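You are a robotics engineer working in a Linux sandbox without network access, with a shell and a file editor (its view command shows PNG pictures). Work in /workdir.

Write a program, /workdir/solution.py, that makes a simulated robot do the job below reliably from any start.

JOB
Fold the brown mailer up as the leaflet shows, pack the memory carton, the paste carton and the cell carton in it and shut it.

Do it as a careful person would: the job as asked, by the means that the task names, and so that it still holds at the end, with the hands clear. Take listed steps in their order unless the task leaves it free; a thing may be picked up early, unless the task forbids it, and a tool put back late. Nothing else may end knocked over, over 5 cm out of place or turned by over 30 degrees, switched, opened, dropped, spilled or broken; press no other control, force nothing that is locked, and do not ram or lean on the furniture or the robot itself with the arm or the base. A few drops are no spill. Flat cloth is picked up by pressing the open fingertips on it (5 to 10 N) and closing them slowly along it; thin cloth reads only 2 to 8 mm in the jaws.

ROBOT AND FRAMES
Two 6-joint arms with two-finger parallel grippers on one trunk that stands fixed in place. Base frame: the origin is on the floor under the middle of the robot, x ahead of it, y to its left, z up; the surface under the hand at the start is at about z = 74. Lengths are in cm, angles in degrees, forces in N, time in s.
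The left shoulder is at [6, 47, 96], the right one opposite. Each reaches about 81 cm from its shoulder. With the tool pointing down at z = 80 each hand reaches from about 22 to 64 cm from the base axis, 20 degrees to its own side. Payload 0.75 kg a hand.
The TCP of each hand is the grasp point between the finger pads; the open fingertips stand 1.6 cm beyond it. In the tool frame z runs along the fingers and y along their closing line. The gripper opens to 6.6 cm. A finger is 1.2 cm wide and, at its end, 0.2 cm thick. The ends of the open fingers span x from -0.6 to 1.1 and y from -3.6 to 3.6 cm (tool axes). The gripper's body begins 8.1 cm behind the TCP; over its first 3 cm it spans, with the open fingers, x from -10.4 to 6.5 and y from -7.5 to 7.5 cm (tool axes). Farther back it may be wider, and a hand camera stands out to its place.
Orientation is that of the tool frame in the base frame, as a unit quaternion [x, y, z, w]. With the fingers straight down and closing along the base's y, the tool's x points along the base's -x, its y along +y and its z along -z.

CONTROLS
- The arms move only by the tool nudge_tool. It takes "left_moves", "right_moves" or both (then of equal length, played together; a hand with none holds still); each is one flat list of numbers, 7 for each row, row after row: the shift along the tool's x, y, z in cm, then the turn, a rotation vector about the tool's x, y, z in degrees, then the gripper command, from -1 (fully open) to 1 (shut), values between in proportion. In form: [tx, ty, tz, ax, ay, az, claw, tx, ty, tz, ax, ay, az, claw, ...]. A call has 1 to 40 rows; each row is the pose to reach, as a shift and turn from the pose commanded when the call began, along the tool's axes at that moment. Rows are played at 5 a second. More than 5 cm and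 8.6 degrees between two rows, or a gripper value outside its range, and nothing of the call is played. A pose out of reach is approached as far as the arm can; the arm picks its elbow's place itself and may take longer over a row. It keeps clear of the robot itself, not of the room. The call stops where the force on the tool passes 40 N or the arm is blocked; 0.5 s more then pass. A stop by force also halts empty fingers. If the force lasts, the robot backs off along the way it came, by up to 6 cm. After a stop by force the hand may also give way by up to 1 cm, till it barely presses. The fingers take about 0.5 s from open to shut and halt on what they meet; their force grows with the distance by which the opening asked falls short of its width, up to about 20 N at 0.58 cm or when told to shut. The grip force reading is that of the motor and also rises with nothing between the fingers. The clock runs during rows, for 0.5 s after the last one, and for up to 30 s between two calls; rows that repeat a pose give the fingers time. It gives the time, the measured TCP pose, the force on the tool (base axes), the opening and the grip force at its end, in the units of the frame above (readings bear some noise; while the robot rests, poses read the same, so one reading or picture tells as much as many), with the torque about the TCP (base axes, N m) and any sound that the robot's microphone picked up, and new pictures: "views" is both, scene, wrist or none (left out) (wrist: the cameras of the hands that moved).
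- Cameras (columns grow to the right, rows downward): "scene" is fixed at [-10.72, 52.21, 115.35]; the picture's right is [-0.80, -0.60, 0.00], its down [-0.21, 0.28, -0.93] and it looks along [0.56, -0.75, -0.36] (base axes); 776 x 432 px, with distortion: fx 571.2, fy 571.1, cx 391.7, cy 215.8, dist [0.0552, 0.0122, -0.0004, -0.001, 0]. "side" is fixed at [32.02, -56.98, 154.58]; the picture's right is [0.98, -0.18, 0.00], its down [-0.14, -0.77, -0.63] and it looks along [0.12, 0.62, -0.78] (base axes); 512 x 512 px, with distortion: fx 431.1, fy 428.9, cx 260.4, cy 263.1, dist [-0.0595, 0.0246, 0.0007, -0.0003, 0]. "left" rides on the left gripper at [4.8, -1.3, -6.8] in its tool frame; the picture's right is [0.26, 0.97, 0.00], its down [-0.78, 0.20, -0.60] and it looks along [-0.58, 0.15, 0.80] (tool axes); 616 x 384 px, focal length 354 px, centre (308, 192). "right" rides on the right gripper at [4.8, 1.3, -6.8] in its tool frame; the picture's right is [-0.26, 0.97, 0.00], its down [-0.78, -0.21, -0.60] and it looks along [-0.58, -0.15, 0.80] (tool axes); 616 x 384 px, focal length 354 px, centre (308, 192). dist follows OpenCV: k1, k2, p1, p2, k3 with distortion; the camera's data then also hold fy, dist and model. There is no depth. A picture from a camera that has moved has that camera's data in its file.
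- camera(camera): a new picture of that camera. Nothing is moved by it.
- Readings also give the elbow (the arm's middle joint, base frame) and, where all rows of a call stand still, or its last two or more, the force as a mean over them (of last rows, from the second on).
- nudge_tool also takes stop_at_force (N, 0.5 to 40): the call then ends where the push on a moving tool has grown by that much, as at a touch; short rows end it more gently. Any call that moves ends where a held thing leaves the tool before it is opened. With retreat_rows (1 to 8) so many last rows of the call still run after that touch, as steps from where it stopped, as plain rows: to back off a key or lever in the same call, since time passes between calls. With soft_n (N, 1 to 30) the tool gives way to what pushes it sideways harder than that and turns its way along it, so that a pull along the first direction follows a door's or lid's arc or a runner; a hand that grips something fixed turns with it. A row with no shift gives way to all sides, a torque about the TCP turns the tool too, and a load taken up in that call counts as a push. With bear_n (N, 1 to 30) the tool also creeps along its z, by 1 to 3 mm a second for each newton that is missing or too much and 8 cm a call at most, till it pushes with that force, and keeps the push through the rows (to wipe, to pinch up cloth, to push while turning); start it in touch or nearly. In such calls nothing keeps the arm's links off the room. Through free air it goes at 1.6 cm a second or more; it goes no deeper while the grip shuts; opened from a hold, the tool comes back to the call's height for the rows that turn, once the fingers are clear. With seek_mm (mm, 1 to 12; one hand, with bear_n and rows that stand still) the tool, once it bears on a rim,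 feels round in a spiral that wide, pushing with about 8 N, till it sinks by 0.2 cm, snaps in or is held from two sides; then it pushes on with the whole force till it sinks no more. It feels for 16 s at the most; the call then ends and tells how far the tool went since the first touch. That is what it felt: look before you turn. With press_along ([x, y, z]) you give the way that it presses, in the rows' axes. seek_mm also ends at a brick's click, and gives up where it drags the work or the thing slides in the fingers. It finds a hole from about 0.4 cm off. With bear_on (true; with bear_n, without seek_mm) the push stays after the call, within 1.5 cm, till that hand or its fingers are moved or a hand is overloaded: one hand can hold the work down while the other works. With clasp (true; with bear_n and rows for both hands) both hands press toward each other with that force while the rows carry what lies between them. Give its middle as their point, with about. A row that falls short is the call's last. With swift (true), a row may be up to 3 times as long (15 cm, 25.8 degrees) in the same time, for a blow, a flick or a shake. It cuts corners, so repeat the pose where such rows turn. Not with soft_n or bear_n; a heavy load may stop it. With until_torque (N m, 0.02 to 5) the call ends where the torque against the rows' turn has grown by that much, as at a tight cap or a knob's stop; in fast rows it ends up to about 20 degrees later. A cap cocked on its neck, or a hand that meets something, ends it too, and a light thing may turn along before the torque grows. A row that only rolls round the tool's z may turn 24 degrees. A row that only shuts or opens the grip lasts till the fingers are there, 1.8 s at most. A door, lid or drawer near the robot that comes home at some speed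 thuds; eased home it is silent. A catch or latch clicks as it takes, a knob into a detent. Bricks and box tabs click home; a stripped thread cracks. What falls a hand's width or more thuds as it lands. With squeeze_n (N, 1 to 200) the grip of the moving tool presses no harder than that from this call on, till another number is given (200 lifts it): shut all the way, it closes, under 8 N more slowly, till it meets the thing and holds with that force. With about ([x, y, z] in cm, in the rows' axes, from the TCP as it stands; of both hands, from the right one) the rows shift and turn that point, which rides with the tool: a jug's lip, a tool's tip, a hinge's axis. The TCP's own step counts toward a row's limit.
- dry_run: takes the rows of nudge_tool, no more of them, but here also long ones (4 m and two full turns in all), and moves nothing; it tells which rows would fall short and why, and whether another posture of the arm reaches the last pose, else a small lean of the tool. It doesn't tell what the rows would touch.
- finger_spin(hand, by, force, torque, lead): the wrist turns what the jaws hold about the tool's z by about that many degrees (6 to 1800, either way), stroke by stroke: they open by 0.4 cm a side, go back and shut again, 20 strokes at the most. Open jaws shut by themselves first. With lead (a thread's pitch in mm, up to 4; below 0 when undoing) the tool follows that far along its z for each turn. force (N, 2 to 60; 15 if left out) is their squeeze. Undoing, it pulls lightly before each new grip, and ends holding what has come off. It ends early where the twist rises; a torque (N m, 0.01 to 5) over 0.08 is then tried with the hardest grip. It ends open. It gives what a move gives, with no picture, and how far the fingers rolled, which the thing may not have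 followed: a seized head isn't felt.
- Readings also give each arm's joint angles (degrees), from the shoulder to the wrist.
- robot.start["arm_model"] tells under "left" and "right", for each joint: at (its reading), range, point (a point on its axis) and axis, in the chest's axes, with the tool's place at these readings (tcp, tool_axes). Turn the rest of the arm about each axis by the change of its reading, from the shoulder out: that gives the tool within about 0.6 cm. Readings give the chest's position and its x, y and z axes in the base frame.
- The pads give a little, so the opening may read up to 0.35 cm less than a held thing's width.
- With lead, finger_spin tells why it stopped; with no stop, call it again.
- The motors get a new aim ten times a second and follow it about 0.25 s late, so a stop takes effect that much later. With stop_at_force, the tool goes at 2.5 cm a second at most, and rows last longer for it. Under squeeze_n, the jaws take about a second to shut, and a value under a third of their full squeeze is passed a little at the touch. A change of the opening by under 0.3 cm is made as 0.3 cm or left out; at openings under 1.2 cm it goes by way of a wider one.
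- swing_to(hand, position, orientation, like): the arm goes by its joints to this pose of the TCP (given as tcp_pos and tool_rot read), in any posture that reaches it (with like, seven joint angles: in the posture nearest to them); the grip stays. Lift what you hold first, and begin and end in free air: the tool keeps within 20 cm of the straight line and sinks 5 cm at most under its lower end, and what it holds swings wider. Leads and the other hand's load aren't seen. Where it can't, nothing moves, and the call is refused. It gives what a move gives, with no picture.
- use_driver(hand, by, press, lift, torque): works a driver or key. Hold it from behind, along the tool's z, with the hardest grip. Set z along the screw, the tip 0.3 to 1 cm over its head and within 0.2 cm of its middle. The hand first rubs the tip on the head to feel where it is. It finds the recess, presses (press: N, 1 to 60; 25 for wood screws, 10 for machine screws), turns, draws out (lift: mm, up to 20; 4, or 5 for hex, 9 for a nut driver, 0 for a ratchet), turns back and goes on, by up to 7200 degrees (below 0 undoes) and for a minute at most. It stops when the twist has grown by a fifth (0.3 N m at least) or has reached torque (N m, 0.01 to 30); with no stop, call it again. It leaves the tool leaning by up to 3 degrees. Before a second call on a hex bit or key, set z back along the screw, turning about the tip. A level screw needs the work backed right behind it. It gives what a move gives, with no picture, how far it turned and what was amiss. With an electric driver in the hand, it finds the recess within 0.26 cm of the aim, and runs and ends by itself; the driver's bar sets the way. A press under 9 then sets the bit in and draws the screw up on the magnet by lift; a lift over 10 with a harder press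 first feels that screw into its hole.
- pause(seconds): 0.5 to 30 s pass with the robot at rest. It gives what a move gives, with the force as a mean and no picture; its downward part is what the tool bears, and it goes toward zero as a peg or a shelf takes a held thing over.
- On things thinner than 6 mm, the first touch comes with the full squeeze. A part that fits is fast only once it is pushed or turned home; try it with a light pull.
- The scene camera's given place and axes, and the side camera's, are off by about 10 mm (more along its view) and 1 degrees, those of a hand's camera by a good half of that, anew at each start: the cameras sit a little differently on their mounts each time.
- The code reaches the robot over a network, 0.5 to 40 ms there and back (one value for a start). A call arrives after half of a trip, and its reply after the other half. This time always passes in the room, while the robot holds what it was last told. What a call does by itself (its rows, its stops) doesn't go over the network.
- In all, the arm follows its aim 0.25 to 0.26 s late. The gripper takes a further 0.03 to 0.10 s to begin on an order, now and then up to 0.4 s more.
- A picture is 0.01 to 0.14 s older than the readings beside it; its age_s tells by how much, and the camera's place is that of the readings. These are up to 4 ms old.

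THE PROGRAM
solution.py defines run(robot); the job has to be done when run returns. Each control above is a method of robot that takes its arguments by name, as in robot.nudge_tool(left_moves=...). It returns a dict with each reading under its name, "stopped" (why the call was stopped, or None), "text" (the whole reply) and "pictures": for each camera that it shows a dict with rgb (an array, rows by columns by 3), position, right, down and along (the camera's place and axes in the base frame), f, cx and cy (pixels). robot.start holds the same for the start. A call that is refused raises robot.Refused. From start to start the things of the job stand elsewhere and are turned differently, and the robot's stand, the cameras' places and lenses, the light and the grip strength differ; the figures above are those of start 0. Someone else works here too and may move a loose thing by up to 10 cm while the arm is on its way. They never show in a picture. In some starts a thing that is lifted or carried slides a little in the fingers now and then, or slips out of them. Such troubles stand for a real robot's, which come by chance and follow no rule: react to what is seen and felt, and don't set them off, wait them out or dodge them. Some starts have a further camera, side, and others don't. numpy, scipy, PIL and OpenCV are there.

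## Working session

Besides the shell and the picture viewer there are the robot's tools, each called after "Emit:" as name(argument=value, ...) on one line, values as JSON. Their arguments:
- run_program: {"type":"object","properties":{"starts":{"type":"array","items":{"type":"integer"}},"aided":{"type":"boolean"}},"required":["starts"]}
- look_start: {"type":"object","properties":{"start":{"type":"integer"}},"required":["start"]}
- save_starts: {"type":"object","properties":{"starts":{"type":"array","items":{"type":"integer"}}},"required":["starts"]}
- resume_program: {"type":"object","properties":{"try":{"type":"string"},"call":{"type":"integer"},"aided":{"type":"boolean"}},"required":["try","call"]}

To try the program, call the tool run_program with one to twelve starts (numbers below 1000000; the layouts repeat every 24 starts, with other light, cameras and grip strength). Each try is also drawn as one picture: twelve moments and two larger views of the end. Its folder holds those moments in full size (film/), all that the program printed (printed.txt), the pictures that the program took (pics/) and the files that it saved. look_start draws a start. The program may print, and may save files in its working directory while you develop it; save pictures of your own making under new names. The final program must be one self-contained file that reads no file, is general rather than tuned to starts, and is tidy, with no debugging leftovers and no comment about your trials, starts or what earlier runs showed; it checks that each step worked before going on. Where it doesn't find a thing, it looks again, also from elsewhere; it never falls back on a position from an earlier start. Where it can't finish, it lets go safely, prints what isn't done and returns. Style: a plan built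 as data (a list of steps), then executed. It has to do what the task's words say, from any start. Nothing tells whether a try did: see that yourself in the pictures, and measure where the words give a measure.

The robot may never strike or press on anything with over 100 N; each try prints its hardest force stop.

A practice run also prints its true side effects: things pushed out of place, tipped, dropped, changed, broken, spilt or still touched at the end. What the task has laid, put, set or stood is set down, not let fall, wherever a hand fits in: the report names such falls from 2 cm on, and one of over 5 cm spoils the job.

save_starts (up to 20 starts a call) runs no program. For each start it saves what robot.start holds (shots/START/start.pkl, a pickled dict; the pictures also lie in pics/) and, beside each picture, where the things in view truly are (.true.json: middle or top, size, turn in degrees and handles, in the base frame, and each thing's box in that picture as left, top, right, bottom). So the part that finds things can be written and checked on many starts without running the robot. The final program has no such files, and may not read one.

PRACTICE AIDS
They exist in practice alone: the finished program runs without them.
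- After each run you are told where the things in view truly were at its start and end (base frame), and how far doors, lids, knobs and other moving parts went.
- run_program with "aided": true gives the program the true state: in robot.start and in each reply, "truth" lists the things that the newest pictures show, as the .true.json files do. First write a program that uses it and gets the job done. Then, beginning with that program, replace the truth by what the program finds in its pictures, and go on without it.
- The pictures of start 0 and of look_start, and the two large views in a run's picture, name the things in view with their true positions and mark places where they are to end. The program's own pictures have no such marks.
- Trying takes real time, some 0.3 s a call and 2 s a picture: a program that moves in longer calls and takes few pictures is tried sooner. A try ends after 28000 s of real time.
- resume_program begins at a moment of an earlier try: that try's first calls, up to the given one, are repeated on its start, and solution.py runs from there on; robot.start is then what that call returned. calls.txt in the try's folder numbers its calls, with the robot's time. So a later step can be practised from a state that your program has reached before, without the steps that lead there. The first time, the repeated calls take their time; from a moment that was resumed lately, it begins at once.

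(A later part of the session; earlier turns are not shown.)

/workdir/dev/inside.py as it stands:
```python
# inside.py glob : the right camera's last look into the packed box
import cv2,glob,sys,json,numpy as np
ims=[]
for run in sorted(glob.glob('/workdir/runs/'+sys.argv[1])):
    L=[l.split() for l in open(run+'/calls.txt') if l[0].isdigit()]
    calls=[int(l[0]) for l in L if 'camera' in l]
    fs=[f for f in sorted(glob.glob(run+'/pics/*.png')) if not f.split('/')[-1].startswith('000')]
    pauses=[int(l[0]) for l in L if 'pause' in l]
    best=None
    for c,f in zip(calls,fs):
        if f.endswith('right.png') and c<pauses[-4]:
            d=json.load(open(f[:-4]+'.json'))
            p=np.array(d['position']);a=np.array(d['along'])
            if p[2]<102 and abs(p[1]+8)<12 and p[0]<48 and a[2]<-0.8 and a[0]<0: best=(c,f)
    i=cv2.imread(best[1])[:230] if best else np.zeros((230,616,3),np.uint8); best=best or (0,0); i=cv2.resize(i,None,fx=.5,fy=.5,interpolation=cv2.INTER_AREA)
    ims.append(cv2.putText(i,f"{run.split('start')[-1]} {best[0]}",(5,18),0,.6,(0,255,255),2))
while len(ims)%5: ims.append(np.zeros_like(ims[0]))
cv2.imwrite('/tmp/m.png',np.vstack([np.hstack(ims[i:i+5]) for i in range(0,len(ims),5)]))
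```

Emit:
run_program(starts=[336,337,340,341,342,346,350,351,352,357])

```text
start 336: the program ran to its end; ended at 1157 s after 629 calls; force stops 0; side effects: none; picture: runs/096_start336/film.png
truly, at the start (base frame, cm): brown mailer middle [33.9, -15.0, 74.1], turned -105.0 degrees; memory carton middle [50.4, 12.8, 74.8], turned 21.0 degrees; brown mailer inside top [34.2, -15.1, 74.3], turned -105.0 degrees; paste carton middle [37.6, 14.4, 74.9], turned -171.0 degrees; cell carton middle [57.0, -0.1, 74.8], turned 2.0 degrees; brown mailer right back ear middle [38.9, -27.5, 74.1], turned to 0.0 degrees (shut 90.0, open 0.0); brown mailer back wall middle [41.9, -17.2, 74.1], turned to -0.0 degrees (shut 90.0, open 0.0); brown mailer right outer wall middle [30.7, -26.6, 74.1], turned to -0.0 degrees (shut 90.0, open 0.0); brown mailer right lid wing middle [47.1, -29.0, 74.1], turned to 0.0 degrees (shut 90.0, open 0.0); brown mailer lid middle [49.7, -19.3, 74.1], turned to -0.0 degrees (shut 90.0, open 0.0); brown mailer right wall top middle [29.8, -29.9, 74.1], turned to -0.0 degrees (shut 90.0, open 0.0); brown mailer left inner wall middle [38.8, 3.2, 74.1], turned to -0.0 degrees (shut 90.0, open 0.0); brown mailer right inner wall middle [28.9, -33.2, 74.1], turned to -0.0 degrees (shut 90.0, open 0.0); brown mailer right front ear middle [23.2, -23.2, 74.1], turned to -0.0 degrees (shut 90.0, open 0.0); brown mailer left wall top middle [37.9, -0.1, 74.1], turned to -0.0 degrees (shut 90.0, open 0.0); brown mailer front wall middle [25.9, -12.8, 74.1], turned to 0.0 degrees (shut 90.0, open 0.0)
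truly, at the end (base frame, cm): brown mailer left wall top middle [41.5, -1.3, 80.4], turned to 93.1 degrees (shut 90.0, open 0.0); brown mailer right wall top middle [41.5, -18.3, 80.4], turned to 92.1 degrees (shut 90.0, open 0.0); brown mailer left outer wall middle [41.5, -0.9, 77.3], turned to 89.6 degrees (shut 90.0, open 0.0); brown mailer right outer wall middle [41.5, -18.6, 77.3], turned to 89.6 degrees (shut 90.0, open 0.0); brown mailer left lid wing middle [41.7, -2.3, 77.9], turned to 94.2 degrees (shut 90.0, open 0.0); brown mailer left inner wall middle [41.5, -1.7, 77.3], turned to 86.3 degrees (shut 90.0, open 0.0); brown mailer right lid wing middle [41.7, -17.4, 77.9], turned to 92.6 degrees (shut 90.0, open 0.0); brown mailer right inner wall middle [41.5, -17.9, 77.4], turned to 87.3 degrees (shut 90.0, open 0.0); brown mailer lid middle [41.6, -9.8, 80.2], turned to 91.5 degrees (shut 90.0, open 0.0); brown mailer front wall middle [36.3, -9.8, 77.3], turned to 89.3 degrees (shut 90.0, open 0.0); brown mailer tuck flap middle [36.6, -9.8, 77.2], turned to 88.1 degrees (shut 90.0, open 0.0); brown mailer back wall middle [46.6, -9.8, 77.3], turned to 91.2 degrees (shut 90.0, open 0.0); washing basket middle [40.0, -64.0, 75.7], turned -90.0 degrees; screen cloth middle [44.0, -66.5, 76.4], its own corners [[36.9, -57.5, 74.5], [35.0, -64.0, 74.5], [51.7, -70.8, 77.8], [50.2, -61.3, 76.7]], 29% lying open
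truly, parts that move: brown mailer right back ear turns from 90 (shut) to 0 (open) degrees: 0 at the start, -20.1 to 150.8 on the way, 89.4 at the end; brown mailer back wall turns from 90 (shut) to 0 (open) degrees: -0 at the start, -0 to 92.7 on the way, 91.2 at the end; brown mailer right outer wall turns from 90 (shut) to 0 (open) degrees: -0 at the start, -0 to 90.4 on the way, 89.6 at the end; brown mailer right lid wing turns from 90 (shut) to 0 (open) degrees: 0 at the start, -0.3 to 156.5 on the way, 92.6 at the end; brown mailer lid turns from 90 (shut) to 0 (open) degrees: -0 at the start, -5.6 to 91.5 on the way, 91.5 at the end; brown mailer right wall top turns from 90 (shut) to 0 (open) degrees: -0 at the start, -0 to 97 on the way, 92.1 at the end; brown mailer left inner wall turns from 90 (shut) to 0 (open) degrees: -0 at the start, -0.1 to 115.8 on the way, 86.3 at the end; brown mailer right inner wall turns from 90 (shut) to 0 (open) degrees: -0 at the start, -0 to 117.3 on the way, 87.3 at the end
The mailer is folded, packed and shut.

start 337: the program ran to its end; ended at 1162 s after 625 calls; force stops 0; side effects: none; picture: runs/096_start337/film.png
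truly, at the start (base frame, cm): brown mailer middle [43.4, -10.5, 74.1], turned -129.0 degrees; memory carton middle [35.7, 13.8, 74.8], turned 108.0 degrees; brown mailer inside top [43.7, -10.8, 74.3], turned -129.0 degrees; paste carton middle [42.3, 14.1, 74.9], turned -86.0 degrees; cell carton middle [62.2, 12.4, 74.8], turned -88.0 degrees; brown mailer right front ear middle [30.2, -13.7, 74.1], turned to -0.0 degrees (shut 90.0, open 0.0); brown mailer left front ear middle [43.9, 2.9, 74.1], turned to -0.0 degrees (shut 90.0, open 0.0); brown mailer right outer wall middle [35.7, -19.8, 74.1], turned to -0.0 degrees (shut 90.0, open 0.0); brown mailer right wall top middle [33.5, -22.5, 74.1], turned to -0.0 degrees (shut 90.0, open 0.0); brown mailer front wall middle [37.0, -5.3, 74.1], turned to 0.0 degrees (shut 90.0, open 0.0); brown mailer right inner wall middle [31.4, -25.1, 74.1], turned to -0.0 degrees (shut 90.0, open 0.0); brown mailer right back ear middle [42.8, -24.0, 74.1], turned to 0.0 degrees (shut 90.0, open 0.0); brown mailer left inner wall middle [55.3, 4.1, 74.1], turned to -0.0 degrees (shut 90.0, open 0.0); brown mailer left wall top middle [53.2, 1.4, 74.1], turned to -0.0 degrees (shut 90.0, open 0.0); brown mailer back wall middle [49.8, -15.8, 74.1], turned to -0.0 degrees (shut 90.0, open 0.0); brown mailer left outer wall middle [51.0, -1.3, 74.1], turned to -0.0 degrees (shut 90.0, open 0.0)
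truly, at the end (base frame, cm): brown mailer right wall top middle [41.7, -18.2, 80.4], turned to 92.7 degrees (shut 90.0, open 0.0); brown mailer left wall top middle [41.6, -1.2, 80.4], turned to 93.3 degrees (shut 90.0, open 0.0); brown mailer right outer wall middle [41.7, -18.5, 77.3], turned to 89.6 degrees (shut 90.0, open 0.0); brown mailer left outer wall middle [41.6, -0.8, 77.3], turned to 89.6 degrees (shut 90.0, open 0.0); brown mailer right lid wing middle [41.9, -17.2, 77.9], turned to 94.1 degrees (shut 90.0, open 0.0); brown mailer left inner wall middle [41.6, -1.5, 77.3], turned to 86.0 degrees (shut 90.0, open 0.0); brown mailer left lid wing middle [41.8, -2.2, 77.9], turned to 94.6 degrees (shut 90.0, open 0.0); brown mailer lid middle [41.7, -9.7, 80.2], turned to 91.5 degrees (shut 90.0, open 0.0); brown mailer front wall middle [36.5, -9.7, 77.3], turned to 89.3 degrees (shut 90.0, open 0.0); brown mailer tuck flap middle [36.8, -9.7, 77.2], turned to 88.1 degrees (shut 90.0, open 0.0); brown mailer back wall middle [46.8, -9.6, 77.3], turned to 91.1 degrees (shut 90.0, open 0.0); washing basket middle [45.0, -64.0, 75.7], turned -90.0 degrees; screen cloth middle [49.0, -66.5, 76.4], its own corners [[41.9, -57.5, 74.5], [40.0, -64.0, 74.5], [56.7, -70.8, 77.8], [55.2, -61.3, 76.7]], 29% lying open
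truly, parts that move: brown mailer right front ear turns from 90 (shut) to 0 (open) degrees: -0 at the start, -10.7 to 154.4 on the way, 89.4 at the end; brown mailer left front ear turns from 90 (shut) to 0 (open) degrees: -0 at the start, -9.2 to 163.8 on the way, 89.5 at the end; brown mailer right outer wall turns from 90 (shut) to 0 (open) degrees: -0 at the start, -0 to 90.4 on the way, 89.6 at the end; brown mailer right wall top turns from 90 (shut) to 0 (open) degrees: -0 at the start, -0 to 96.3 on the way, 92.7 at the end; brown mailer front wall turns from 90 (shut) to 0 (open) degrees: 0 at the start, 0 to 141 on the way, 89.3 at the end; brown mailer right inner wall turns from 90 (shut) to 0 (open) degrees: -0 at the start, -0 to 112.3 on the way, 86.6 at the end; brown mailer right back ear turns from 90 (shut) to 0 (open) degrees: 0 at the start, -22.6 to 153.5 on the way, 89.4 at the end; brown mailer left inner wall turns from 90 (shut) to 0 (open) degrees: -0 at the start, -0 to 112.2 on the way, 86 at the end
The mailer is folded, packed and shut.

start 340: the program ran to its end; ended at 1173 s after 612 calls; force stops 0; side effects: none; picture: runs/096_start340/film.png
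truly, at the start (base frame, cm): brown mailer middle [40.5, -23.1, 74.1], turned -99.0 degrees; memory carton middle [37.0, 11.1, 74.8], turned -165.0 degrees; brown mailer inside top [40.9, -23.2, 74.3], turned -99.0 degrees; paste carton middle [47.3, 9.4, 74.9], turned -87.0 degrees; cell carton middle [57.4, 3.4, 74.8], turned -112.0 degrees; brown mailer front wall middle [32.3, -21.8, 74.1], turned to 0.0 degrees (shut 90.0, open 0.0); brown mailer left inner wall middle [43.5, -4.5, 74.1], turned to -0.0 degrees (shut 90.0, open 0.0); brown mailer right front ear middle [30.7, -32.5, 74.1], turned to -0.0 degrees (shut 90.0, open 0.0); brown mailer right outer wall middle [38.6, -35.0, 74.1], turned to -0.0 degrees (shut 90.0, open 0.0); brown mailer left wall top middle [43.0, -7.9, 74.1], turned to -0.0 degrees (shut 90.0, open 0.0); brown mailer left front ear middle [34.2, -11.2, 74.1], turned to -0.0 degrees (shut 90.0, open 0.0); brown mailer back wall middle [48.7, -24.5, 74.1], turned to -0.0 degrees (shut 90.0, open 0.0); brown mailer left outer wall middle [42.4, -11.3, 74.1], turned to -0.0 degrees (shut 90.0, open 0.0); brown mailer right wall top middle [38.0, -38.4, 74.1], turned to -0.0 degrees (shut 90.0, open 0.0); brown mailer right back ear middle [46.8, -35.1, 74.1], turned to 0.0 degrees (shut 90.0, open 0.0); brown mailer right inner wall middle [37.5, -41.8, 74.1], turned to -0.0 degrees (shut 90.0, open 0.0)
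truly, at the end (base frame, cm): brown mailer left wall top middle [41.7, -0.3, 80.4], turned to 93.3 degrees (shut 90.0, open 0.0); brown mailer right wall top middle [41.5, -17.3, 80.4], turned to 92.1 degrees (shut 90.0, open 0.0); brown mailer left outer wall middle [41.7, 0.1, 77.3], turned to 89.6 degrees (shut 90.0, open 0.0); brown mailer left lid wing middle [41.8, -1.3, 77.9], turned to 95.3 degrees (shut 90.0, open 0.0); brown mailer left inner wall middle [41.7, -0.7, 77.3], turned to 86.1 degrees (shut 90.0, open 0.0); brown mailer right outer wall middle [41.5, -17.6, 77.3], turned to 89.6 degrees (shut 90.0, open 0.0); brown mailer right inner wall middle [41.5, -16.9, 77.4], turned to 87.3 degrees (shut 90.0, open 0.0); brown mailer right lid wing middle [41.6, -16.4, 77.9], turned to 93.2 degrees (shut 90.0, open 0.0); brown mailer lid middle [41.6, -8.8, 80.2], turned to 91.5 degrees (shut 90.0, open 0.0); brown mailer front wall middle [36.4, -8.7, 77.3], turned to 89.2 degrees (shut 90.0, open 0.0); brown mailer tuck flap middle [36.7, -8.7, 77.2], turned to 88.1 degrees (shut 90.0, open 0.0); brown mailer back wall middle [46.7, -8.9, 77.3], turned to 91.1 degrees (shut 90.0, open 0.0); washing basket middle [40.0, -64.0, 75.7], turned -90.0 degrees; screen cloth middle [44.0, -66.5, 76.4], its own corners [[37.0, -57.5, 74.5], [35.1, -64.0, 74.5], [51.7, -70.8, 77.8], [50.3, -61.3, 76.7]], 29% lying open
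truly, parts that move: brown mailer front wall turns from 90 (shut) to 0 (open) degrees: 0 at the start, 0 to 139.5 on the way, 89.2 at the end; brown mailer left inner wall turns from 90 (shut) to 0 (open) degrees: -0 at the start, -0.1 to 112.6 on the way, 86.1 at the end; brown mailer right front ear turns from 90 (shut) to 0 (open) degrees: -0 at the start, -6.9 to 155.4 on the way, 89.5 at the end; brown mailer right outer wall turns from 90 (shut) to 0 (open) degrees: -0 at the start, -0 to 90.4 on the way, 89.6 at the end; brown mailer left wall top turns from 90 (shut) to 0 (open) degrees: -0 at the start, -0 to 98.3 on the way, 93.3 at the end; brown mailer left front ear turns from 90 (shut) to 0 (open) degrees: -0 at the start, -6.7 to 161.7 on the way, 90 at the end; brown mailer back wall turns from 90 (shut) to 0 (open) degrees: -0 at the start, -0 to 92.7 on the way, 91.1 at the end; brown mailer left outer wall turns from 90 (shut) to 0 (open) degrees: -0 at the start, -0.2 to 90.4 on the way, 89.6 at the end
Trouble with 'move the cartons out of the way': the cell carton has been moved.
The mailer is folded, packed and shut.

start 341: the program ran to its end; ended at 1247 s after 686 calls; force stops 0; side effects: none; picture: runs/096_start341/film.png
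truly, at the start (base frame, cm): brown mailer middle [40.8, -9.3, 74.1], turned -173.0 degrees; memory carton middle [60.7, 5.8, 74.8], turned -107.0 degrees; brown mailer inside top [40.8, -9.7, 74.3], turned -173.0 degrees; paste carton middle [38.6, 7.7, 74.9], turned -23.0 degrees; cell carton middle [47.4, 10.9, 74.8], turned -94.0 degrees; brown mailer right outer wall middle [28.9, -10.7, 74.1], turned to -0.0 degrees (shut 90.0, open 0.0); brown mailer right back ear middle [31.1, -18.7, 74.1], turned to 0.0 degrees (shut 90.0, open 0.0); brown mailer right wall top middle [25.4, -11.2, 74.1], turned to -0.0 degrees (shut 90.0, open 0.0); brown mailer back wall middle [41.8, -17.5, 74.1], turned to -0.0 degrees (shut 90.0, open 0.0); brown mailer right front ear middle [29.1, -2.5, 74.1], turned to -0.0 degrees (shut 90.0, open 0.0); brown mailer right inner wall middle [22.0, -11.6, 74.1], turned to -0.0 degrees (shut 90.0, open 0.0); brown mailer front wall middle [39.8, -1.1, 74.1], turned to 0.0 degrees (shut 90.0, open 0.0); brown mailer right lid wing middle [32.9, -26.8, 74.1], turned to 0.0 degrees (shut 90.0, open 0.0); brown mailer lid middle [42.8, -25.6, 74.1], turned to -0.0 degrees (shut 90.0, open 0.0); brown mailer left back ear middle [52.4, -16.1, 74.1], turned to 0.0 degrees (shut 90.0, open 0.0); brown mailer left outer wall middle [52.7, -7.8, 74.1], turned to -0.0 degrees (shut 90.0, open 0.0)
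truly, at the end (base frame, cm): brown mailer right wall top middle [41.6, -18.6, 80.4], turned to 92.4 degrees (shut 90.0, open 0.0); brown mailer left wall top middle [41.5, -1.6, 80.4], turned to 93.4 degrees (shut 90.0, open 0.0); brown mailer right outer wall middle [41.6, -18.9, 77.3], turned to 89.6 degrees (shut 90.0, open 0.0); brown mailer left outer wall middle [41.5, -1.2, 77.3], turned to 89.6 degrees (shut 90.0, open 0.0); brown mailer right lid wing middle [41.8, -17.7, 77.9], turned to 91.7 degrees (shut 90.0, open 0.0); brown mailer right inner wall middle [41.6, -18.2, 77.4], turned to 87.0 degrees (shut 90.0, open 0.0); brown mailer left lid wing middle [41.7, -2.6, 77.9], turned to 95.0 degrees (shut 90.0, open 0.0); brown mailer lid middle [41.6, -10.1, 80.2], turned to 91.5 degrees (shut 90.0, open 0.0); brown mailer front wall middle [36.4, -10.1, 77.3], turned to 89.3 degrees (shut 90.0, open 0.0); brown mailer tuck flap middle [36.7, -10.1, 77.2], turned to 88.1 degrees (shut 90.0, open 0.0); brown mailer back wall middle [46.7, -10.0, 77.3], turned to 91.2 degrees (shut 90.0, open 0.0); washing basket middle [40.0, -64.0, 75.7], turned -90.0 degrees; screen cloth middle [44.0, -66.5, 76.4], its own corners [[37.0, -57.5, 74.5], [35.1, -64.0, 74.5], [51.7, -70.8, 77.8], [50.3, -61.3, 76.7]], 29% lying open
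truly, parts that move: brown mailer right outer wall turns from 90 (shut) to 0 (open) degrees: -0 at the start, -0 to 90.4 on the way, 89.6 at the end; brown mailer right back ear turns from 90 (shut) to 0 (open) degrees: 0 at the start, -21 to 149.1 on the way, 89.4 at the end; brown mailer right wall top turns from 90 (shut) to 0 (open) degrees: -0 at the start, -0 to 95.5 on the way, 92.4 at the end; brown mailer back wall turns from 90 (shut) to 0 (open) degrees: -0 at the start, -0 to 92.7 on the way, 91.2 at the end; brown mailer right front ear turns from 90 (shut) to 0 (open) degrees: -0 at the start, -10.9 to 155 on the way, 89.4 at the end; brown mailer right inner wall turns from 90 (shut) to 0 (open) degrees: -0 at the start, -0 to 119.4 on the way, 87 at the end; brown mailer front wall turns from 90 (shut) to 0 (open) degrees: 0 at the start, 0 to 141.1 on the way, 89.3 at the end; brown mailer right lid wing turns from 90 (shut) to 0 (open) degrees: 0 at the start, -0.1 to 154.8 on the way, 91.7 at the end
Trouble with 'move the cartons out of the way': the cell carton isn't between the fingers.
Trouble with 'move the cartons out of the way': the cell carton has been moved.
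Trouble with 'pack the cartons': the memory carton isn't between the fingers.
The mailer is folded, packed and shut.

start 342: the program ran to its end; ended at 1235 s after 691 calls; force stops 0; side effects: none; picture: runs/096_start342/film.png
truly, at the start (base frame, cm): brown mailer middle [37.9, -13.3, 74.1], turned -108.0 degrees; memory carton middle [40.0, 20.3, 74.8], turned 137.0 degrees; brown mailer inside top [38.3, -13.5, 74.3], turned -108.0 degrees; paste carton middle [57.8, 10.0, 74.9], turned 21.0 degrees; cell carton middle [49.0, 12.3, 74.8], turned 95.0 degrees; brown mailer front wall middle [30.1, -10.8, 74.1], turned to 0.0 degrees (shut 90.0, open 0.0); brown mailer right front ear middle [26.9, -21.1, 74.1], turned to -0.0 degrees (shut 90.0, open 0.0); brown mailer left front ear middle [33.5, -0.6, 74.1], turned to -0.0 degrees (shut 90.0, open 0.0); brown mailer right outer wall middle [34.2, -24.8, 74.1], turned to -0.0 degrees (shut 90.0, open 0.0); brown mailer back wall middle [45.9, -15.9, 74.1], turned to -0.0 degrees (shut 90.0, open 0.0); brown mailer left outer wall middle [41.6, -1.9, 74.1], turned to -0.0 degrees (shut 90.0, open 0.0); brown mailer right wall top middle [33.2, -28.1, 74.1], turned to 0.0 degrees (shut 90.0, open 0.0); brown mailer left wall top middle [42.7, 1.4, 74.1], turned to -0.0 degrees (shut 90.0, open 0.0); brown mailer right back ear middle [42.4, -26.1, 74.1], turned to 0.0 degrees (shut 90.0, open 0.0); brown mailer left back ear middle [49.0, -5.6, 74.1], turned to 0.0 degrees (shut 90.0, open 0.0); brown mailer left inner wall middle [43.7, 4.6, 74.1], turned to -0.0 degrees (shut 90.0, open 0.0)
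truly, at the end (base frame, cm): brown mailer right wall top middle [40.7, -18.6, 80.4], turned to 92.5 degrees (shut 90.0, open 0.0); brown mailer left wall top middle [40.5, -1.5, 80.4], turned to 92.6 degrees (shut 90.0, open 0.0); brown mailer right outer wall middle [40.7, -18.9, 77.3], turned to 89.6 degrees (shut 90.0, open 0.0); brown mailer right lid wing middle [40.8, -17.7, 77.9], turned to 91.7 degrees (shut 90.0, open 0.0); brown mailer left outer wall middle [40.5, -1.2, 77.3], turned to 89.6 degrees (shut 90.0, open 0.0); brown mailer left inner wall middle [40.5, -1.9, 77.4], turned to 86.8 degrees (shut 90.0, open 0.0); brown mailer left lid wing middle [40.6, -2.5, 77.9], turned to 94.9 degrees (shut 90.0, open 0.0); brown mailer lid middle [40.6, -10.0, 80.2], turned to 91.5 degrees (shut 90.0, open 0.0); brown mailer front wall middle [35.4, -10.1, 77.3], turned to 89.2 degrees (shut 90.0, open 0.0); brown mailer tuck flap middle [35.7, -10.1, 77.2], turned to 88.1 degrees (shut 90.0, open 0.0); brown mailer back wall middle [45.7, -10.0, 77.3], turned to 91.1 degrees (shut 90.0, open 0.0); washing basket middle [40.0, -54.0, 75.7], turned -90.0 degrees; screen cloth middle [44.0, -56.5, 76.4], its own corners [[37.0, -47.5, 74.5], [35.1, -54.0, 74.5], [51.7, -60.8, 77.8], [50.2, -51.3, 76.7]], 29% lying open; cloth tray middle [63.5, -57.0, 75.2], turned -90.0 degrees
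truly, parts that move: brown mailer front wall turns from 90 (shut) to 0 (open) degrees: 0 at the start, 0 to 138.9 on the way, 89.2 at the end; brown mailer right front ear turns from 90 (shut) to 0 (open) degrees: -0 at the start, -6.1 to 156.7 on the way, 89.4 at the end; brown mailer left front ear turns from 90 (shut) to 0 (open) degrees: -0 at the start, -5.8 to 164 on the way, 89.8 at the end; brown mailer right outer wall turns from 90 (shut) to 0 (open) degrees: -0 at the start, -0 to 90.4 on the way, 89.6 at the end; brown mailer back wall turns from 90 (shut) to 0 (open) degrees: -0 at the start, -0.1 to 92.7 on the way, 91.1 at the end; brown mailer left outer wall turns from 90 (shut) to 0 (open) degrees: -0 at the start, -0.2 to 90.4 on the way, 89.6 at the end; brown mailer right wall top turns from 90 (shut) to 0 (open) degrees: 0 at the start, 0 to 98 on the way, 92.5 at the end; brown mailer left wall top turns from 90 (shut) to 0 (open) degrees: -0 at the start, -0 to 98.3 on the way, 92.6 at the end
Trouble with 'pack the cartons': the paste carton isn't between the fingers.
Trouble with 'pack the cartons': the paste carton has been moved.
The mailer is folded, packed and shut.

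start 346: the program ran to its end; ended at 1304 s after 696 calls; force stops 0; side effects: none; picture: runs/096_start346/film.png
truly, at the start (base frame, cm): brown mailer middle [46.0, -24.5, 74.1], turned -164.0 degrees; memory carton middle [61.0, 12.3, 74.8], turned -118.0 degrees; brown mailer inside top [46.1, -24.9, 74.3], turned -164.0 degrees; paste carton middle [46.4, 11.7, 74.9], turned -71.0 degrees; cell carton middle [47.5, 1.3, 74.8], turned 152.0 degrees; brown mailer right outer wall middle [34.5, -27.9, 74.1], turned to -0.0 degrees (shut 90.0, open 0.0); brown mailer right wall top middle [31.1, -28.9, 74.1], turned to -0.0 degrees (shut 90.0, open 0.0); brown mailer right front ear middle [33.3, -19.7, 74.1], turned to -0.0 degrees (shut 90.0, open 0.0); brown mailer right inner wall middle [27.9, -29.8, 74.1], turned to -0.0 degrees (shut 90.0, open 0.0); brown mailer right back ear middle [38.0, -35.3, 74.1], turned to 0.0 degrees (shut 90.0, open 0.0); brown mailer front wall middle [43.6, -16.5, 74.1], turned to 0.0 degrees (shut 90.0, open 0.0); brown mailer back wall middle [48.3, -32.4, 74.1], turned to -0.0 degrees (shut 90.0, open 0.0); brown mailer right lid wing middle [41.0, -43.1, 74.1], turned to 0.0 degrees (shut 90.0, open 0.0); brown mailer lid middle [50.6, -40.2, 74.1], turned to -0.0 degrees (shut 90.0, open 0.0); brown mailer left front ear middle [54.0, -13.6, 74.1], turned to -0.0 degrees (shut 90.0, open 0.0); brown mailer left outer wall middle [57.5, -21.1, 74.1], turned to -0.0 degrees (shut 90.0, open 0.0)
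truly, at the end (base frame, cm): brown mailer right wall top middle [40.8, -18.5, 80.4], turned to 92.4 degrees (shut 90.0, open 0.0); brown mailer left wall top middle [41.2, -1.5, 80.4], turned to 93.1 degrees (shut 90.0, open 0.0); brown mailer right outer wall middle [40.8, -18.8, 77.3], turned to 89.6 degrees (shut 90.0, open 0.0); brown mailer right inner wall middle [40.8, -18.1, 77.4], turned to 86.9 degrees (shut 90.0, open 0.0); brown mailer right lid wing middle [41.0, -17.5, 77.9], turned to 94.6 degrees (shut 90.0, open 0.0); brown mailer left outer wall middle [41.2, -1.1, 77.3], turned to 89.6 degrees (shut 90.0, open 0.0); brown mailer left inner wall middle [41.2, -1.8, 77.3], turned to 86.3 degrees (shut 90.0, open 0.0); brown mailer left lid wing middle [41.4, -2.5, 77.9], turned to 94.7 degrees (shut 90.0, open 0.0); brown mailer lid middle [41.1, -10.0, 80.2], turned to 91.5 degrees (shut 90.0, open 0.0); brown mailer front wall middle [35.8, -9.9, 77.3], turned to 89.2 degrees (shut 90.0, open 0.0); brown mailer tuck flap middle [36.1, -9.9, 77.2], turned to 88.1 degrees (shut 90.0, open 0.0); brown mailer back wall middle [46.1, -10.1, 77.3], turned to 91.1 degrees (shut 90.0, open 0.0); washing basket middle [45.0, -64.0, 75.7], turned -90.0 degrees; screen cloth middle [49.0, -66.5, 76.4], its own corners [[42.0, -57.5, 74.5], [40.1, -64.0, 74.5], [56.7, -70.8, 77.8], [55.3, -61.3, 76.7]], 29% lying open
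truly, parts that move: brown mailer right outer wall turns from 90 (shut) to 0 (open) degrees: -0 at the start, -0 to 90.4 on the way, 89.6 at the end; brown mailer right wall top turns from 90 (shut) to 0 (open) degrees: -0 at the start, -0 to 98.1 on the way, 92.4 at the end; brown mailer right front ear turns from 90 (shut) to 0 (open) degrees: -0 at the start, -15.3 to 156.1 on the way, 89.4 at the end; brown mailer right inner wall turns from 90 (shut) to 0 (open) degrees: -0 at the start, -0 to 112 on the way, 86.9 at the end; brown mailer right back ear turns from 90 (shut) to 0 (open) degrees: 0 at the start, -22.9 to 152.2 on the way, 89.4 at the end; brown mailer front wall turns from 90 (shut) to 0 (open) degrees: 0 at the start, 0 to 142.9 on the way, 89.2 at the end; brown mailer back wall turns from 90 (shut) to 0 (open) degrees: -0 at the start, -0 to 92.7 on the way, 91.1 at the end; brown mailer right lid wing turns from 90 (shut) to 0 (open) degrees: 0 at the start, -0.3 to 159.8 on the way, 94.6 at the end
Trouble with 'move the cartons out of the way': the paste carton isn't between the fingers.
Trouble with 'move the cartons out of the way': the paste carton has been moved.
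The mailer is folded, packed and shut.

start 350: the program ran to its end; ended at 1180 s after 614 calls; force stops 0; side effects: none; picture: runs/096_start350/film.png
truly, at the start (base frame, cm): brown mailer middle [36.5, -20.7, 74.1], turned -107.0 degrees; memory carton middle [55.8, 7.4, 74.8], turned -156.0 degrees; brown mailer inside top [36.9, -20.8, 74.3], turned -107.0 degrees; paste carton middle [32.6, 12.8, 74.9], turned -129.0 degrees; cell carton middle [44.5, 12.0, 74.8], turned 44.0 degrees; brown mailer back wall middle [44.5, -23.1, 74.1], turned to -0.0 degrees (shut 90.0, open 0.0); brown mailer right back ear middle [41.2, -33.3, 74.1], turned to 0.0 degrees (shut 90.0, open 0.0); brown mailer lid middle [52.3, -25.4, 74.1], turned to -0.0 degrees (shut 90.0, open 0.0); brown mailer right lid wing middle [49.3, -35.0, 74.1], turned to 0.0 degrees (shut 90.0, open 0.0); brown mailer right outer wall middle [33.0, -32.2, 74.1], turned to -0.0 degrees (shut 90.0, open 0.0); brown mailer right wall top middle [32.0, -35.5, 74.1], turned to -0.0 degrees (shut 90.0, open 0.0); brown mailer left back ear middle [47.4, -12.7, 74.1], turned to 0.0 degrees (shut 90.0, open 0.0); brown mailer right inner wall middle [31.1, -38.8, 74.1], turned to -0.0 degrees (shut 90.0, open 0.0); brown mailer tuck flap middle [59.7, -27.7, 74.1], turned to -0.0 degrees (shut 90.0, open 0.0); brown mailer left lid wing middle [55.1, -15.9, 74.1], turned to 0.0 degrees (shut 90.0, open 0.0); brown mailer front wall middle [28.6, -18.3, 74.1], turned to 0.0 degrees (shut 90.0, open 0.0)
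truly, at the end (base frame, cm): brown mailer left wall top middle [41.6, -0.7, 80.4], turned to 92.8 degrees (shut 90.0, open 0.0); brown mailer right wall top middle [41.1, -17.8, 80.4], turned to 92.3 degrees (shut 90.0, open 0.0); brown mailer left outer wall middle [41.6, -0.4, 77.3], turned to 89.6 degrees (shut 90.0, open 0.0); brown mailer left lid wing middle [41.7, -1.7, 77.9], turned to 94.1 degrees (shut 90.0, open 0.0); brown mailer left inner wall middle [41.6, -1.1, 77.4], turned to 86.6 degrees (shut 90.0, open 0.0); brown mailer right outer wall middle [41.1, -18.1, 77.3], turned to 89.6 degrees (shut 90.0, open 0.0); brown mailer right lid wing middle [41.3, -16.8, 77.9], turned to 92.8 degrees (shut 90.0, open 0.0); brown mailer right inner wall middle [41.1, -17.4, 77.4], turned to 87.0 degrees (shut 90.0, open 0.0); brown mailer lid middle [41.4, -9.2, 80.2], turned to 91.5 degrees (shut 90.0, open 0.0); brown mailer front wall middle [36.2, -9.1, 77.3], turned to 89.2 degrees (shut 90.0, open 0.0); brown mailer tuck flap middle [36.5, -9.1, 77.2], turned to 88.1 degrees (shut 90.0, open 0.0); brown mailer back wall middle [46.4, -9.4, 77.3], turned to 91.2 degrees (shut 90.0, open 0.0); washing basket middle [40.0, -64.0, 75.7], turned -90.0 degrees; screen cloth middle [44.0, -66.5, 76.4], its own corners [[36.9, -57.5, 74.5], [35.0, -64.0, 74.5], [51.7, -70.8, 77.8], [50.2, -61.3, 76.7]], 29% lying open
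truly, parts that move: brown mailer back wall turns from 90 (shut) to 0 (open) degrees: -0 at the start, -0 to 92.7 on the way, 91.2 at the end; brown mailer right back ear turns from 90 (shut) to 0 (open) degrees: 0 at the start, -24.4 to 149.6 on the way, 89.4 at the end; brown mailer lid turns from 90 (shut) to 0 (open) degrees: -0 at the start, -5.6 to 91.5 on the way, 91.5 at the end; brown mailer right lid wing turns from 90 (shut) to 0 (open) degrees: 0 at the start, -0.1 to 157 on the way, 92.8 at the end; brown mailer right outer wall turns from 90 (shut) to 0 (open) degrees: -0 at the start, -0 to 90.4 on the way, 89.6 at the end; brown mailer right wall top turns from 90 (shut) to 0 (open) degrees: -0 at the start, -0 to 98.2 on the way, 92.3 at the end; brown mailer left back ear turns from 90 (shut) to 0 (open) degrees: 0 at the start, -23.5 to 148.7 on the way, 89.5 at the end; brown mailer right inner wall turns from 90 (shut) to 0 (open) degrees: -0 at the start, -0 to 112.5 on the way, 87 at the end
The mailer is folded, packed and shut.

start 351: the program ran to its end; ended at 1138 s after 613 calls; force stops 0; side effects: none; picture: runs/096_start351/film.png
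truly, at the start (base frame, cm): brown mailer middle [41.4, -34.8, 74.1], turned -9.0 degrees; memory carton middle [55.9, -1.8, 74.8], turned -12.0 degrees; brown mailer inside top [41.5, -34.4, 74.3], turned -9.0 degrees; paste carton middle [37.5, 3.6, 74.9], turned -156.0 degrees; cell carton middle [25.9, -9.2, 74.8], turned -34.0 degrees; brown mailer front wall middle [40.2, -43.0, 74.1], turned to 0.0 degrees (shut 90.0, open 0.0); brown mailer left front ear middle [29.6, -41.3, 74.1], turned to -0.0 degrees (shut 90.0, open 0.0); brown mailer left outer wall middle [29.6, -33.0, 74.1], turned to -0.0 degrees (shut 90.0, open 0.0); brown mailer left wall top middle [26.1, -32.5, 74.1], turned to -0.0 degrees (shut 90.0, open 0.0); brown mailer back wall middle [42.7, -26.6, 74.1], turned to -0.0 degrees (shut 90.0, open 0.0); brown mailer left back ear middle [32.0, -25.1, 74.1], turned to 0.0 degrees (shut 90.0, open 0.0); brown mailer right front ear middle [50.8, -44.5, 74.1], turned to -0.0 degrees (shut 90.0, open 0.0); brown mailer right outer wall middle [53.3, -36.6, 74.1], turned to -0.0 degrees (shut 90.0, open 0.0); brown mailer left inner wall middle [22.8, -32.0, 74.1], turned to -0.0 degrees (shut 90.0, open 0.0); brown mailer right back ear middle [53.3, -28.4, 74.1], turned to 0.0 degrees (shut 90.0, open 0.0); brown mailer right wall top middle [56.8, -37.2, 74.1], turned to -0.0 degrees (shut 90.0, open 0.0)
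truly, at the end (base frame, cm): brown mailer right wall top middle [40.9, -18.9, 80.4], turned to 92.4 degrees (shut 90.0, open 0.0); brown mailer left wall top middle [41.0, -1.8, 80.4], turned to 92.7 degrees (shut 90.0, open 0.0); brown mailer right outer wall middle [40.9, -19.2, 77.3], turned to 89.6 degrees (shut 90.0, open 0.0); brown mailer right lid wing middle [41.1, -18.1, 77.9], turned to 89.1 degrees (shut 90.0, open 0.0); brown mailer right inner wall middle [40.9, -18.5, 77.4], turned to 86.9 degrees (shut 90.0, open 0.0); brown mailer left outer wall middle [41.0, -1.5, 77.3], turned to 89.6 degrees (shut 90.0, open 0.0); brown mailer left inner wall middle [41.0, -2.2, 77.4], turned to 86.7 degrees (shut 90.0, open 0.0); brown mailer left lid wing middle [41.1, -2.8, 77.9], turned to 94.3 degrees (shut 90.0, open 0.0); brown mailer lid middle [41.0, -10.3, 80.2], turned to 91.5 degrees (shut 90.0, open 0.0); brown mailer front wall middle [35.8, -10.3, 77.3], turned to 89.2 degrees (shut 90.0, open 0.0); brown mailer tuck flap middle [36.1, -10.3, 77.2], turned to 88.1 degrees (shut 90.0, open 0.0); brown mailer back wall middle [46.1, -10.3, 77.3], turned to 91.1 degrees (shut 90.0, open 0.0); leaflet middle [80.2, -27.7, 87.3], turned -95.0 degrees
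truly, parts that move: brown mailer front wall turns from 90 (shut) to 0 (open) degrees: 0 at the start, 0 to 141.5 on the way, 89.2 at the end; brown mailer left front ear turns from 90 (shut) to 0 (open) degrees: -0 at the start, -10.5 to 169.4 on the way, 89.5 at the end; brown mailer left outer wall turns from 90 (shut) to 0 (open) degrees: -0 at the start, -0.2 to 90.4 on the way, 89.6 at the end; brown mailer left wall top turns from 90 (shut) to 0 (open) degrees: -0 at the start, -0 to 98.2 on the way, 92.7 at the end; brown mailer back wall turns from 90 (shut) to 0 (open) degrees: -0 at the start, -0 to 92.7 on the way, 91.1 at the end; brown mailer left back ear turns from 90 (shut) to 0 (open) degrees: 0 at the start, -20.6 to 151.9 on the way, 89.5 at the end; brown mailer right front ear turns from 90 (shut) to 0 (open) degrees: -0 at the start, -12.3 to 149 on the way, 89.4 at the end; brown mailer right outer wall turns from 90 (shut) to 0 (open) degrees: -0 at the start, -0 to 90.4 on the way, 89.6 at the end
The mailer is folded, packed and shut.

start 352: the program ran to its end; ended at 1146 s after 654 calls; force stops 0; side effects: none; picture: runs/096_start352/film.png
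truly, at the start (base frame, cm): brown mailer middle [45.2, -9.4, 74.1], turned 149.0 degrees; memory carton middle [37.0, 24.3, 74.8], turned -66.0 degrees; brown mailer inside top [45.0, -9.7, 74.3], turned 149.0 degrees; paste carton middle [32.1, 13.6, 74.9], turned 53.0 degrees; cell carton middle [57.6, 15.1, 74.8], turned 92.0 degrees; brown mailer right back ear middle [31.8, -10.7, 74.1], turned to 0.0 degrees (shut 90.0, open 0.0); brown mailer right outer wall middle [35.0, -3.1, 74.1], turned to -0.0 degrees (shut 90.0, open 0.0); brown mailer right wall top middle [32.0, -1.3, 74.1], turned to -0.0 degrees (shut 90.0, open 0.0); brown mailer back wall middle [40.9, -16.5, 74.1], turned to -0.0 degrees (shut 90.0, open 0.0); brown mailer right lid wing middle [28.1, -18.1, 74.1], turned to 0.0 degrees (shut 90.0, open 0.0); brown mailer right inner wall middle [29.1, 0.5, 74.1], turned to -0.0 degrees (shut 90.0, open 0.0); brown mailer lid middle [36.6, -23.4, 74.1], turned to -0.0 degrees (shut 90.0, open 0.0); brown mailer right front ear middle [40.3, 3.2, 74.1], turned to -0.0 degrees (shut 90.0, open 0.0); brown mailer front wall middle [49.5, -2.3, 74.1], turned to 0.0 degrees (shut 90.0, open 0.0); brown mailer left back ear middle [50.1, -21.9, 74.1], turned to 0.0 degrees (shut 90.0, open 0.0); brown mailer tuck flap middle [32.6, -30.0, 74.1], turned to 0.0 degrees (shut 90.0, open 0.0)
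truly, at the end (base frame, cm): brown mailer right wall top middle [41.2, -18.5, 80.4], turned to 92.6 degrees (shut 90.0, open 0.0); brown mailer left wall top middle [41.6, -1.5, 80.4], turned to 93.7 degrees (shut 90.0, open 0.0); brown mailer right outer wall middle [41.2, -18.8, 77.3], turned to 89.6 degrees (shut 90.0, open 0.0); brown mailer left outer wall middle [41.6, -1.1, 77.3], turned to 89.6 degrees (shut 90.0, open 0.0); brown mailer right lid wing middle [41.4, -17.6, 77.9], turned to 92.0 degrees (shut 90.0, open 0.0); brown mailer right inner wall middle [41.2, -18.1, 77.4], turned to 86.7 degrees (shut 90.0, open 0.0); brown mailer left inner wall middle [41.5, -1.9, 77.3], turned to 85.6 degrees (shut 90.0, open 0.0); brown mailer left lid wing middle [41.7, -2.5, 77.9], turned to 95.3 degrees (shut 90.0, open 0.0); brown mailer lid middle [41.4, -10.0, 80.2], turned to 91.5 degrees (shut 90.0, open 0.0); brown mailer front wall middle [36.2, -9.9, 77.3], turned to 89.2 degrees (shut 90.0, open 0.0); brown mailer tuck flap middle [36.5, -9.9, 77.2], turned to 88.1 degrees (shut 90.0, open 0.0); brown mailer back wall middle [46.5, -10.1, 77.3], turned to 91.1 degrees (shut 90.0, open 0.0); washing basket middle [40.0, -54.0, 75.7], turned -90.0 degrees; screen cloth middle [44.0, -56.5, 76.4], its own corners [[37.0, -47.5, 74.5], [35.1, -54.0, 74.5], [51.7, -60.8, 77.8], [50.2, -51.3, 76.7]], 29% lying open; cloth tray middle [63.5, -57.0, 75.2], turned -90.0 degrees
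truly, parts that move: brown mailer right back ear turns from 90 (shut) to 0 (open) degrees: 0 at the start, -22.4 to 149 on the way, 89.4 at the end; brown mailer right outer wall turns from 90 (shut) to 0 (open) degrees: -0 at the start, -0 to 90.4 on the way, 89.6 at the end; brown mailer right wall top turns from 90 (shut) to 0 (open) degrees: -0 at the start, -0 to 98.1 on the way, 92.6 at the end; brown mailer back wall turns from 90 (shut) to 0 (open) degrees: -0 at the start, -0.1 to 92.7 on the way, 91.1 at the end; brown mailer right lid wing turns from 90 (shut) to 0 (open) degrees: 0 at the start, -0.3 to 155.6 on the way, 92 at the end; brown mailer right inner wall turns from 90 (shut) to 0 (open) degrees: -0 at the start, -0 to 114.1 on the way, 86.7 at the end; brown mailer lid turns from 90 (shut) to 0 (open) degrees: -0 at the start, -5.7 to 91.5 on the way, 91.5 at the end; brown mailer right front ear turns from 90 (shut) to 0 (open) degrees: -0 at the start, -9.3 to 155.1 on the way, 89.4 at the end
The mailer is folded, packed and shut.

start 357: the program ran to its end; ended at 2101 s after 1357 calls; force stops 0; side effects: none; picture: runs/096_start357/film.png
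truly, at the start (base frame, cm): brown mailer middle [37.4, -30.7, 74.1], turned -78.0 degrees; memory carton middle [28.0, -1.7, 74.8], turned 27.0 degrees; brown mailer inside top [37.8, -30.6, 74.3], turned -78.0 degrees; paste carton middle [51.2, -3.7, 74.9], turned 102.0 degrees; cell carton middle [59.6, -4.8, 74.8], turned -177.0 degrees; brown mailer front wall middle [29.3, -32.5, 74.1], turned to 0.0 degrees (shut 90.0, open 0.0); brown mailer right front ear middle [31.7, -42.9, 74.1], turned to -0.0 degrees (shut 90.0, open 0.0); brown mailer left front ear middle [27.1, -21.9, 74.1], turned to -0.0 degrees (shut 90.0, open 0.0); brown mailer right outer wall middle [39.9, -42.4, 74.1], turned to -0.0 degrees (shut 90.0, open 0.0); brown mailer left outer wall middle [34.8, -19.0, 74.1], turned to -0.0 degrees (shut 90.0, open 0.0); brown mailer right wall top middle [40.7, -45.8, 74.1], turned to -0.0 degrees (shut 90.0, open 0.0); brown mailer back wall middle [45.5, -28.9, 74.1], turned to -0.0 degrees (shut 90.0, open 0.0); brown mailer right back ear middle [47.6, -39.5, 74.1], turned to 0.0 degrees (shut 90.0, open 0.0); brown mailer left wall top middle [34.1, -15.6, 74.1], turned to -0.0 degrees (shut 90.0, open 0.0); brown mailer right inner wall middle [41.4, -49.1, 74.1], turned to -0.0 degrees (shut 90.0, open 0.0); brown mailer left back ear middle [43.1, -18.4, 74.1], turned to 0.0 degrees (shut 90.0, open 0.0)
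truly, at the end (base frame, cm): brown mailer middle [46.3, -18.3, 79.3], turned -1.0 degrees; memory carton middle [50.4, -12.6, 76.1], turned 89.0 degrees; brown mailer inside top [46.3, -18.2, 78.9], turned -1.0 degrees; paste carton middle [35.1, 4.7, 74.9], turned -175.0 degrees; cell carton middle [58.7, -44.3, 74.8], turned -158.0 degrees; brown mailer tuck flap middle [46.5, -0.7, 80.1], turned to 0.4 degrees (shut 90.0, open 0.0); brown mailer front wall middle [46.3, -15.2, 84.5], turned to 89.6 degrees (shut 90.0, open 0.0); brown mailer left outer wall middle [37.5, -15.0, 79.3], turned to 89.6 degrees (shut 90.0, open 0.0); brown mailer left inner wall middle [38.2, -15.0, 79.3], turned to 84.6 degrees (shut 90.0, open 0.0); brown mailer left wall top middle [37.9, -11.9, 79.3], turned to 94.8 degrees (shut 90.0, open 0.0); brown mailer left lid wing middle [36.4, -7.5, 76.5], turned to 0.0 degrees (shut 90.0, open 0.0); brown mailer lid middle [46.4, -7.6, 76.5], turned to 27.7 degrees (shut 90.0, open 0.0); brown mailer back wall middle [46.3, -15.2, 74.1], turned to 89.9 degrees (shut 90.0, open 0.0); brown mailer right inner wall middle [54.5, -15.3, 79.3], turned to 84.6 degrees (shut 90.0, open 0.0); brown mailer right outer wall middle [55.2, -15.3, 79.3], turned to 89.6 degrees (shut 90.0, open 0.0); brown mailer right wall top middle [54.9, -12.2, 79.3], turned to 94.8 degrees (shut 90.0, open 0.0)
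truly, parts that move: brown mailer front wall turns from 90 (shut) to 0 (open) degrees: 0 at the start, 0 to 141.5 on the way, 89.6 at the end; brown mailer right front ear turns from 90 (shut) to 0 (open) degrees: -0 at the start, -12.3 to 160 on the way, 89.4 at the end; brown mailer left front ear turns from 90 (shut) to 0 (open) degrees: -0 at the start, -10.4 to 162.4 on the way, 89.5 at the end; brown mailer right outer wall turns from 90 (shut) to 0 (open) degrees: -0 at the start, -0 to 90.4 on the way, 89.6 at the end; brown mailer left outer wall turns from 90 (shut) to 0 (open) degrees: -0 at the start, -0.2 to 90.4 on the way, 89.6 at the end; brown mailer right wall top turns from 90 (shut) to 0 (open) degrees: -0 at the start, -0 to 96.2 on the way, 94.8 at the end; brown mailer back wall turns from 90 (shut) to 0 (open) degrees: -0 at the start, -0 to 92.7 on the way, 89.9 at the end; brown mailer right back ear turns from 90 (shut) to 0 (open) degrees: 0 at the start, -19.1 to 149.7 on the way, 89.4 at the end
Trouble with 'pack the cartons': the mailer isn't where it should be.
Trouble with 'pack the cartons': the mailer isn't where it should be.
Trouble with 'pack the cartons': the mailer isn't where it should be.
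Trouble with 'pack the cartons': the mailer isn't where it should be.
Trouble with 'pack the cartons': the mailer isn't where it should be.
Trouble with 'pack the cartons': the mailer isn't where it should be.
Trouble with 'pack the cartons': the mailer isn't where it should be.
Trouble with 'pack the cartons': the mailer isn't where it should be.
Trouble with 'pack the cartons': the mailer isn't where it should be.
Trouble with 'pack the cartons': the mailer isn't where it should be.
Trouble with 'pack the cartons': the mailer isn't where it should be.
Trouble with 'pack the cartons': the mailer isn't where it should be.
Trouble with 'pack the cartons': the mailer isn't where it should be.
Trouble with 'pack the cartons': the mailer isn't where it should be.
Trouble with 'pack the cartons': the mailer isn't where it should be.
Trouble with 'pack the cartons': the mailer isn't where it should be.
Trouble with 'pack the cartons': the mailer isn't where it should be.
Not done: pack the cartons; bend the right wing in; bend the left wing in; bend the tuck; shut the lid; press the lid home
```

```bash
cd /workdir && cmp solution.py /tmp/solution_096.py && echo same && python3 dev/inside.py '096*'; ls runs/096_start357; cat runs/096_start357/printed.txt | tail -50
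```

```text
same
calls.txt
film
film.png
pics
printed.txt
solution.py
Trouble with 'pack the cartons': the mailer isn't where it should be.
Trouble with 'pack the cartons': the mailer isn't where it should be.
Trouble with 'pack the cartons': the mailer isn't where it should be.
Trouble with 'pack the cartons': the mailer isn't where it should be.
Trouble with 'pack the cartons': the mailer isn't where it should be.
Trouble with 'pack the cartons': the mailer isn't where it should be.
Trouble with 'pack the cartons': the mailer isn't where it should be.
Trouble with 'pack the cartons': the mailer isn't where it should be.
Trouble with 'pack the cartons': the mailer isn't where it should be.
Trouble with 'pack the cartons': the mailer isn't where it should be.
Trouble with 'pack the cartons': the mailer isn't where it should be.
Trouble with 'pack the cartons': the mailer isn't where it should be.
Trouble with 'pack the cartons': the mailer isn't where it should be.
Trouble with 'pack the cartons': the mailer isn't where it should be.
Trouble with 'pack the cartons': the mailer isn't where it should be.
Trouble with 'pack the cartons': the mailer isn't where it should be.
Trouble with 'pack the cartons': the mailer isn't where it should be.
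Not done: pack the cartons; bend the right wing in; bend the left wing in; bend the tuck; shut the lid; press the lid home
```

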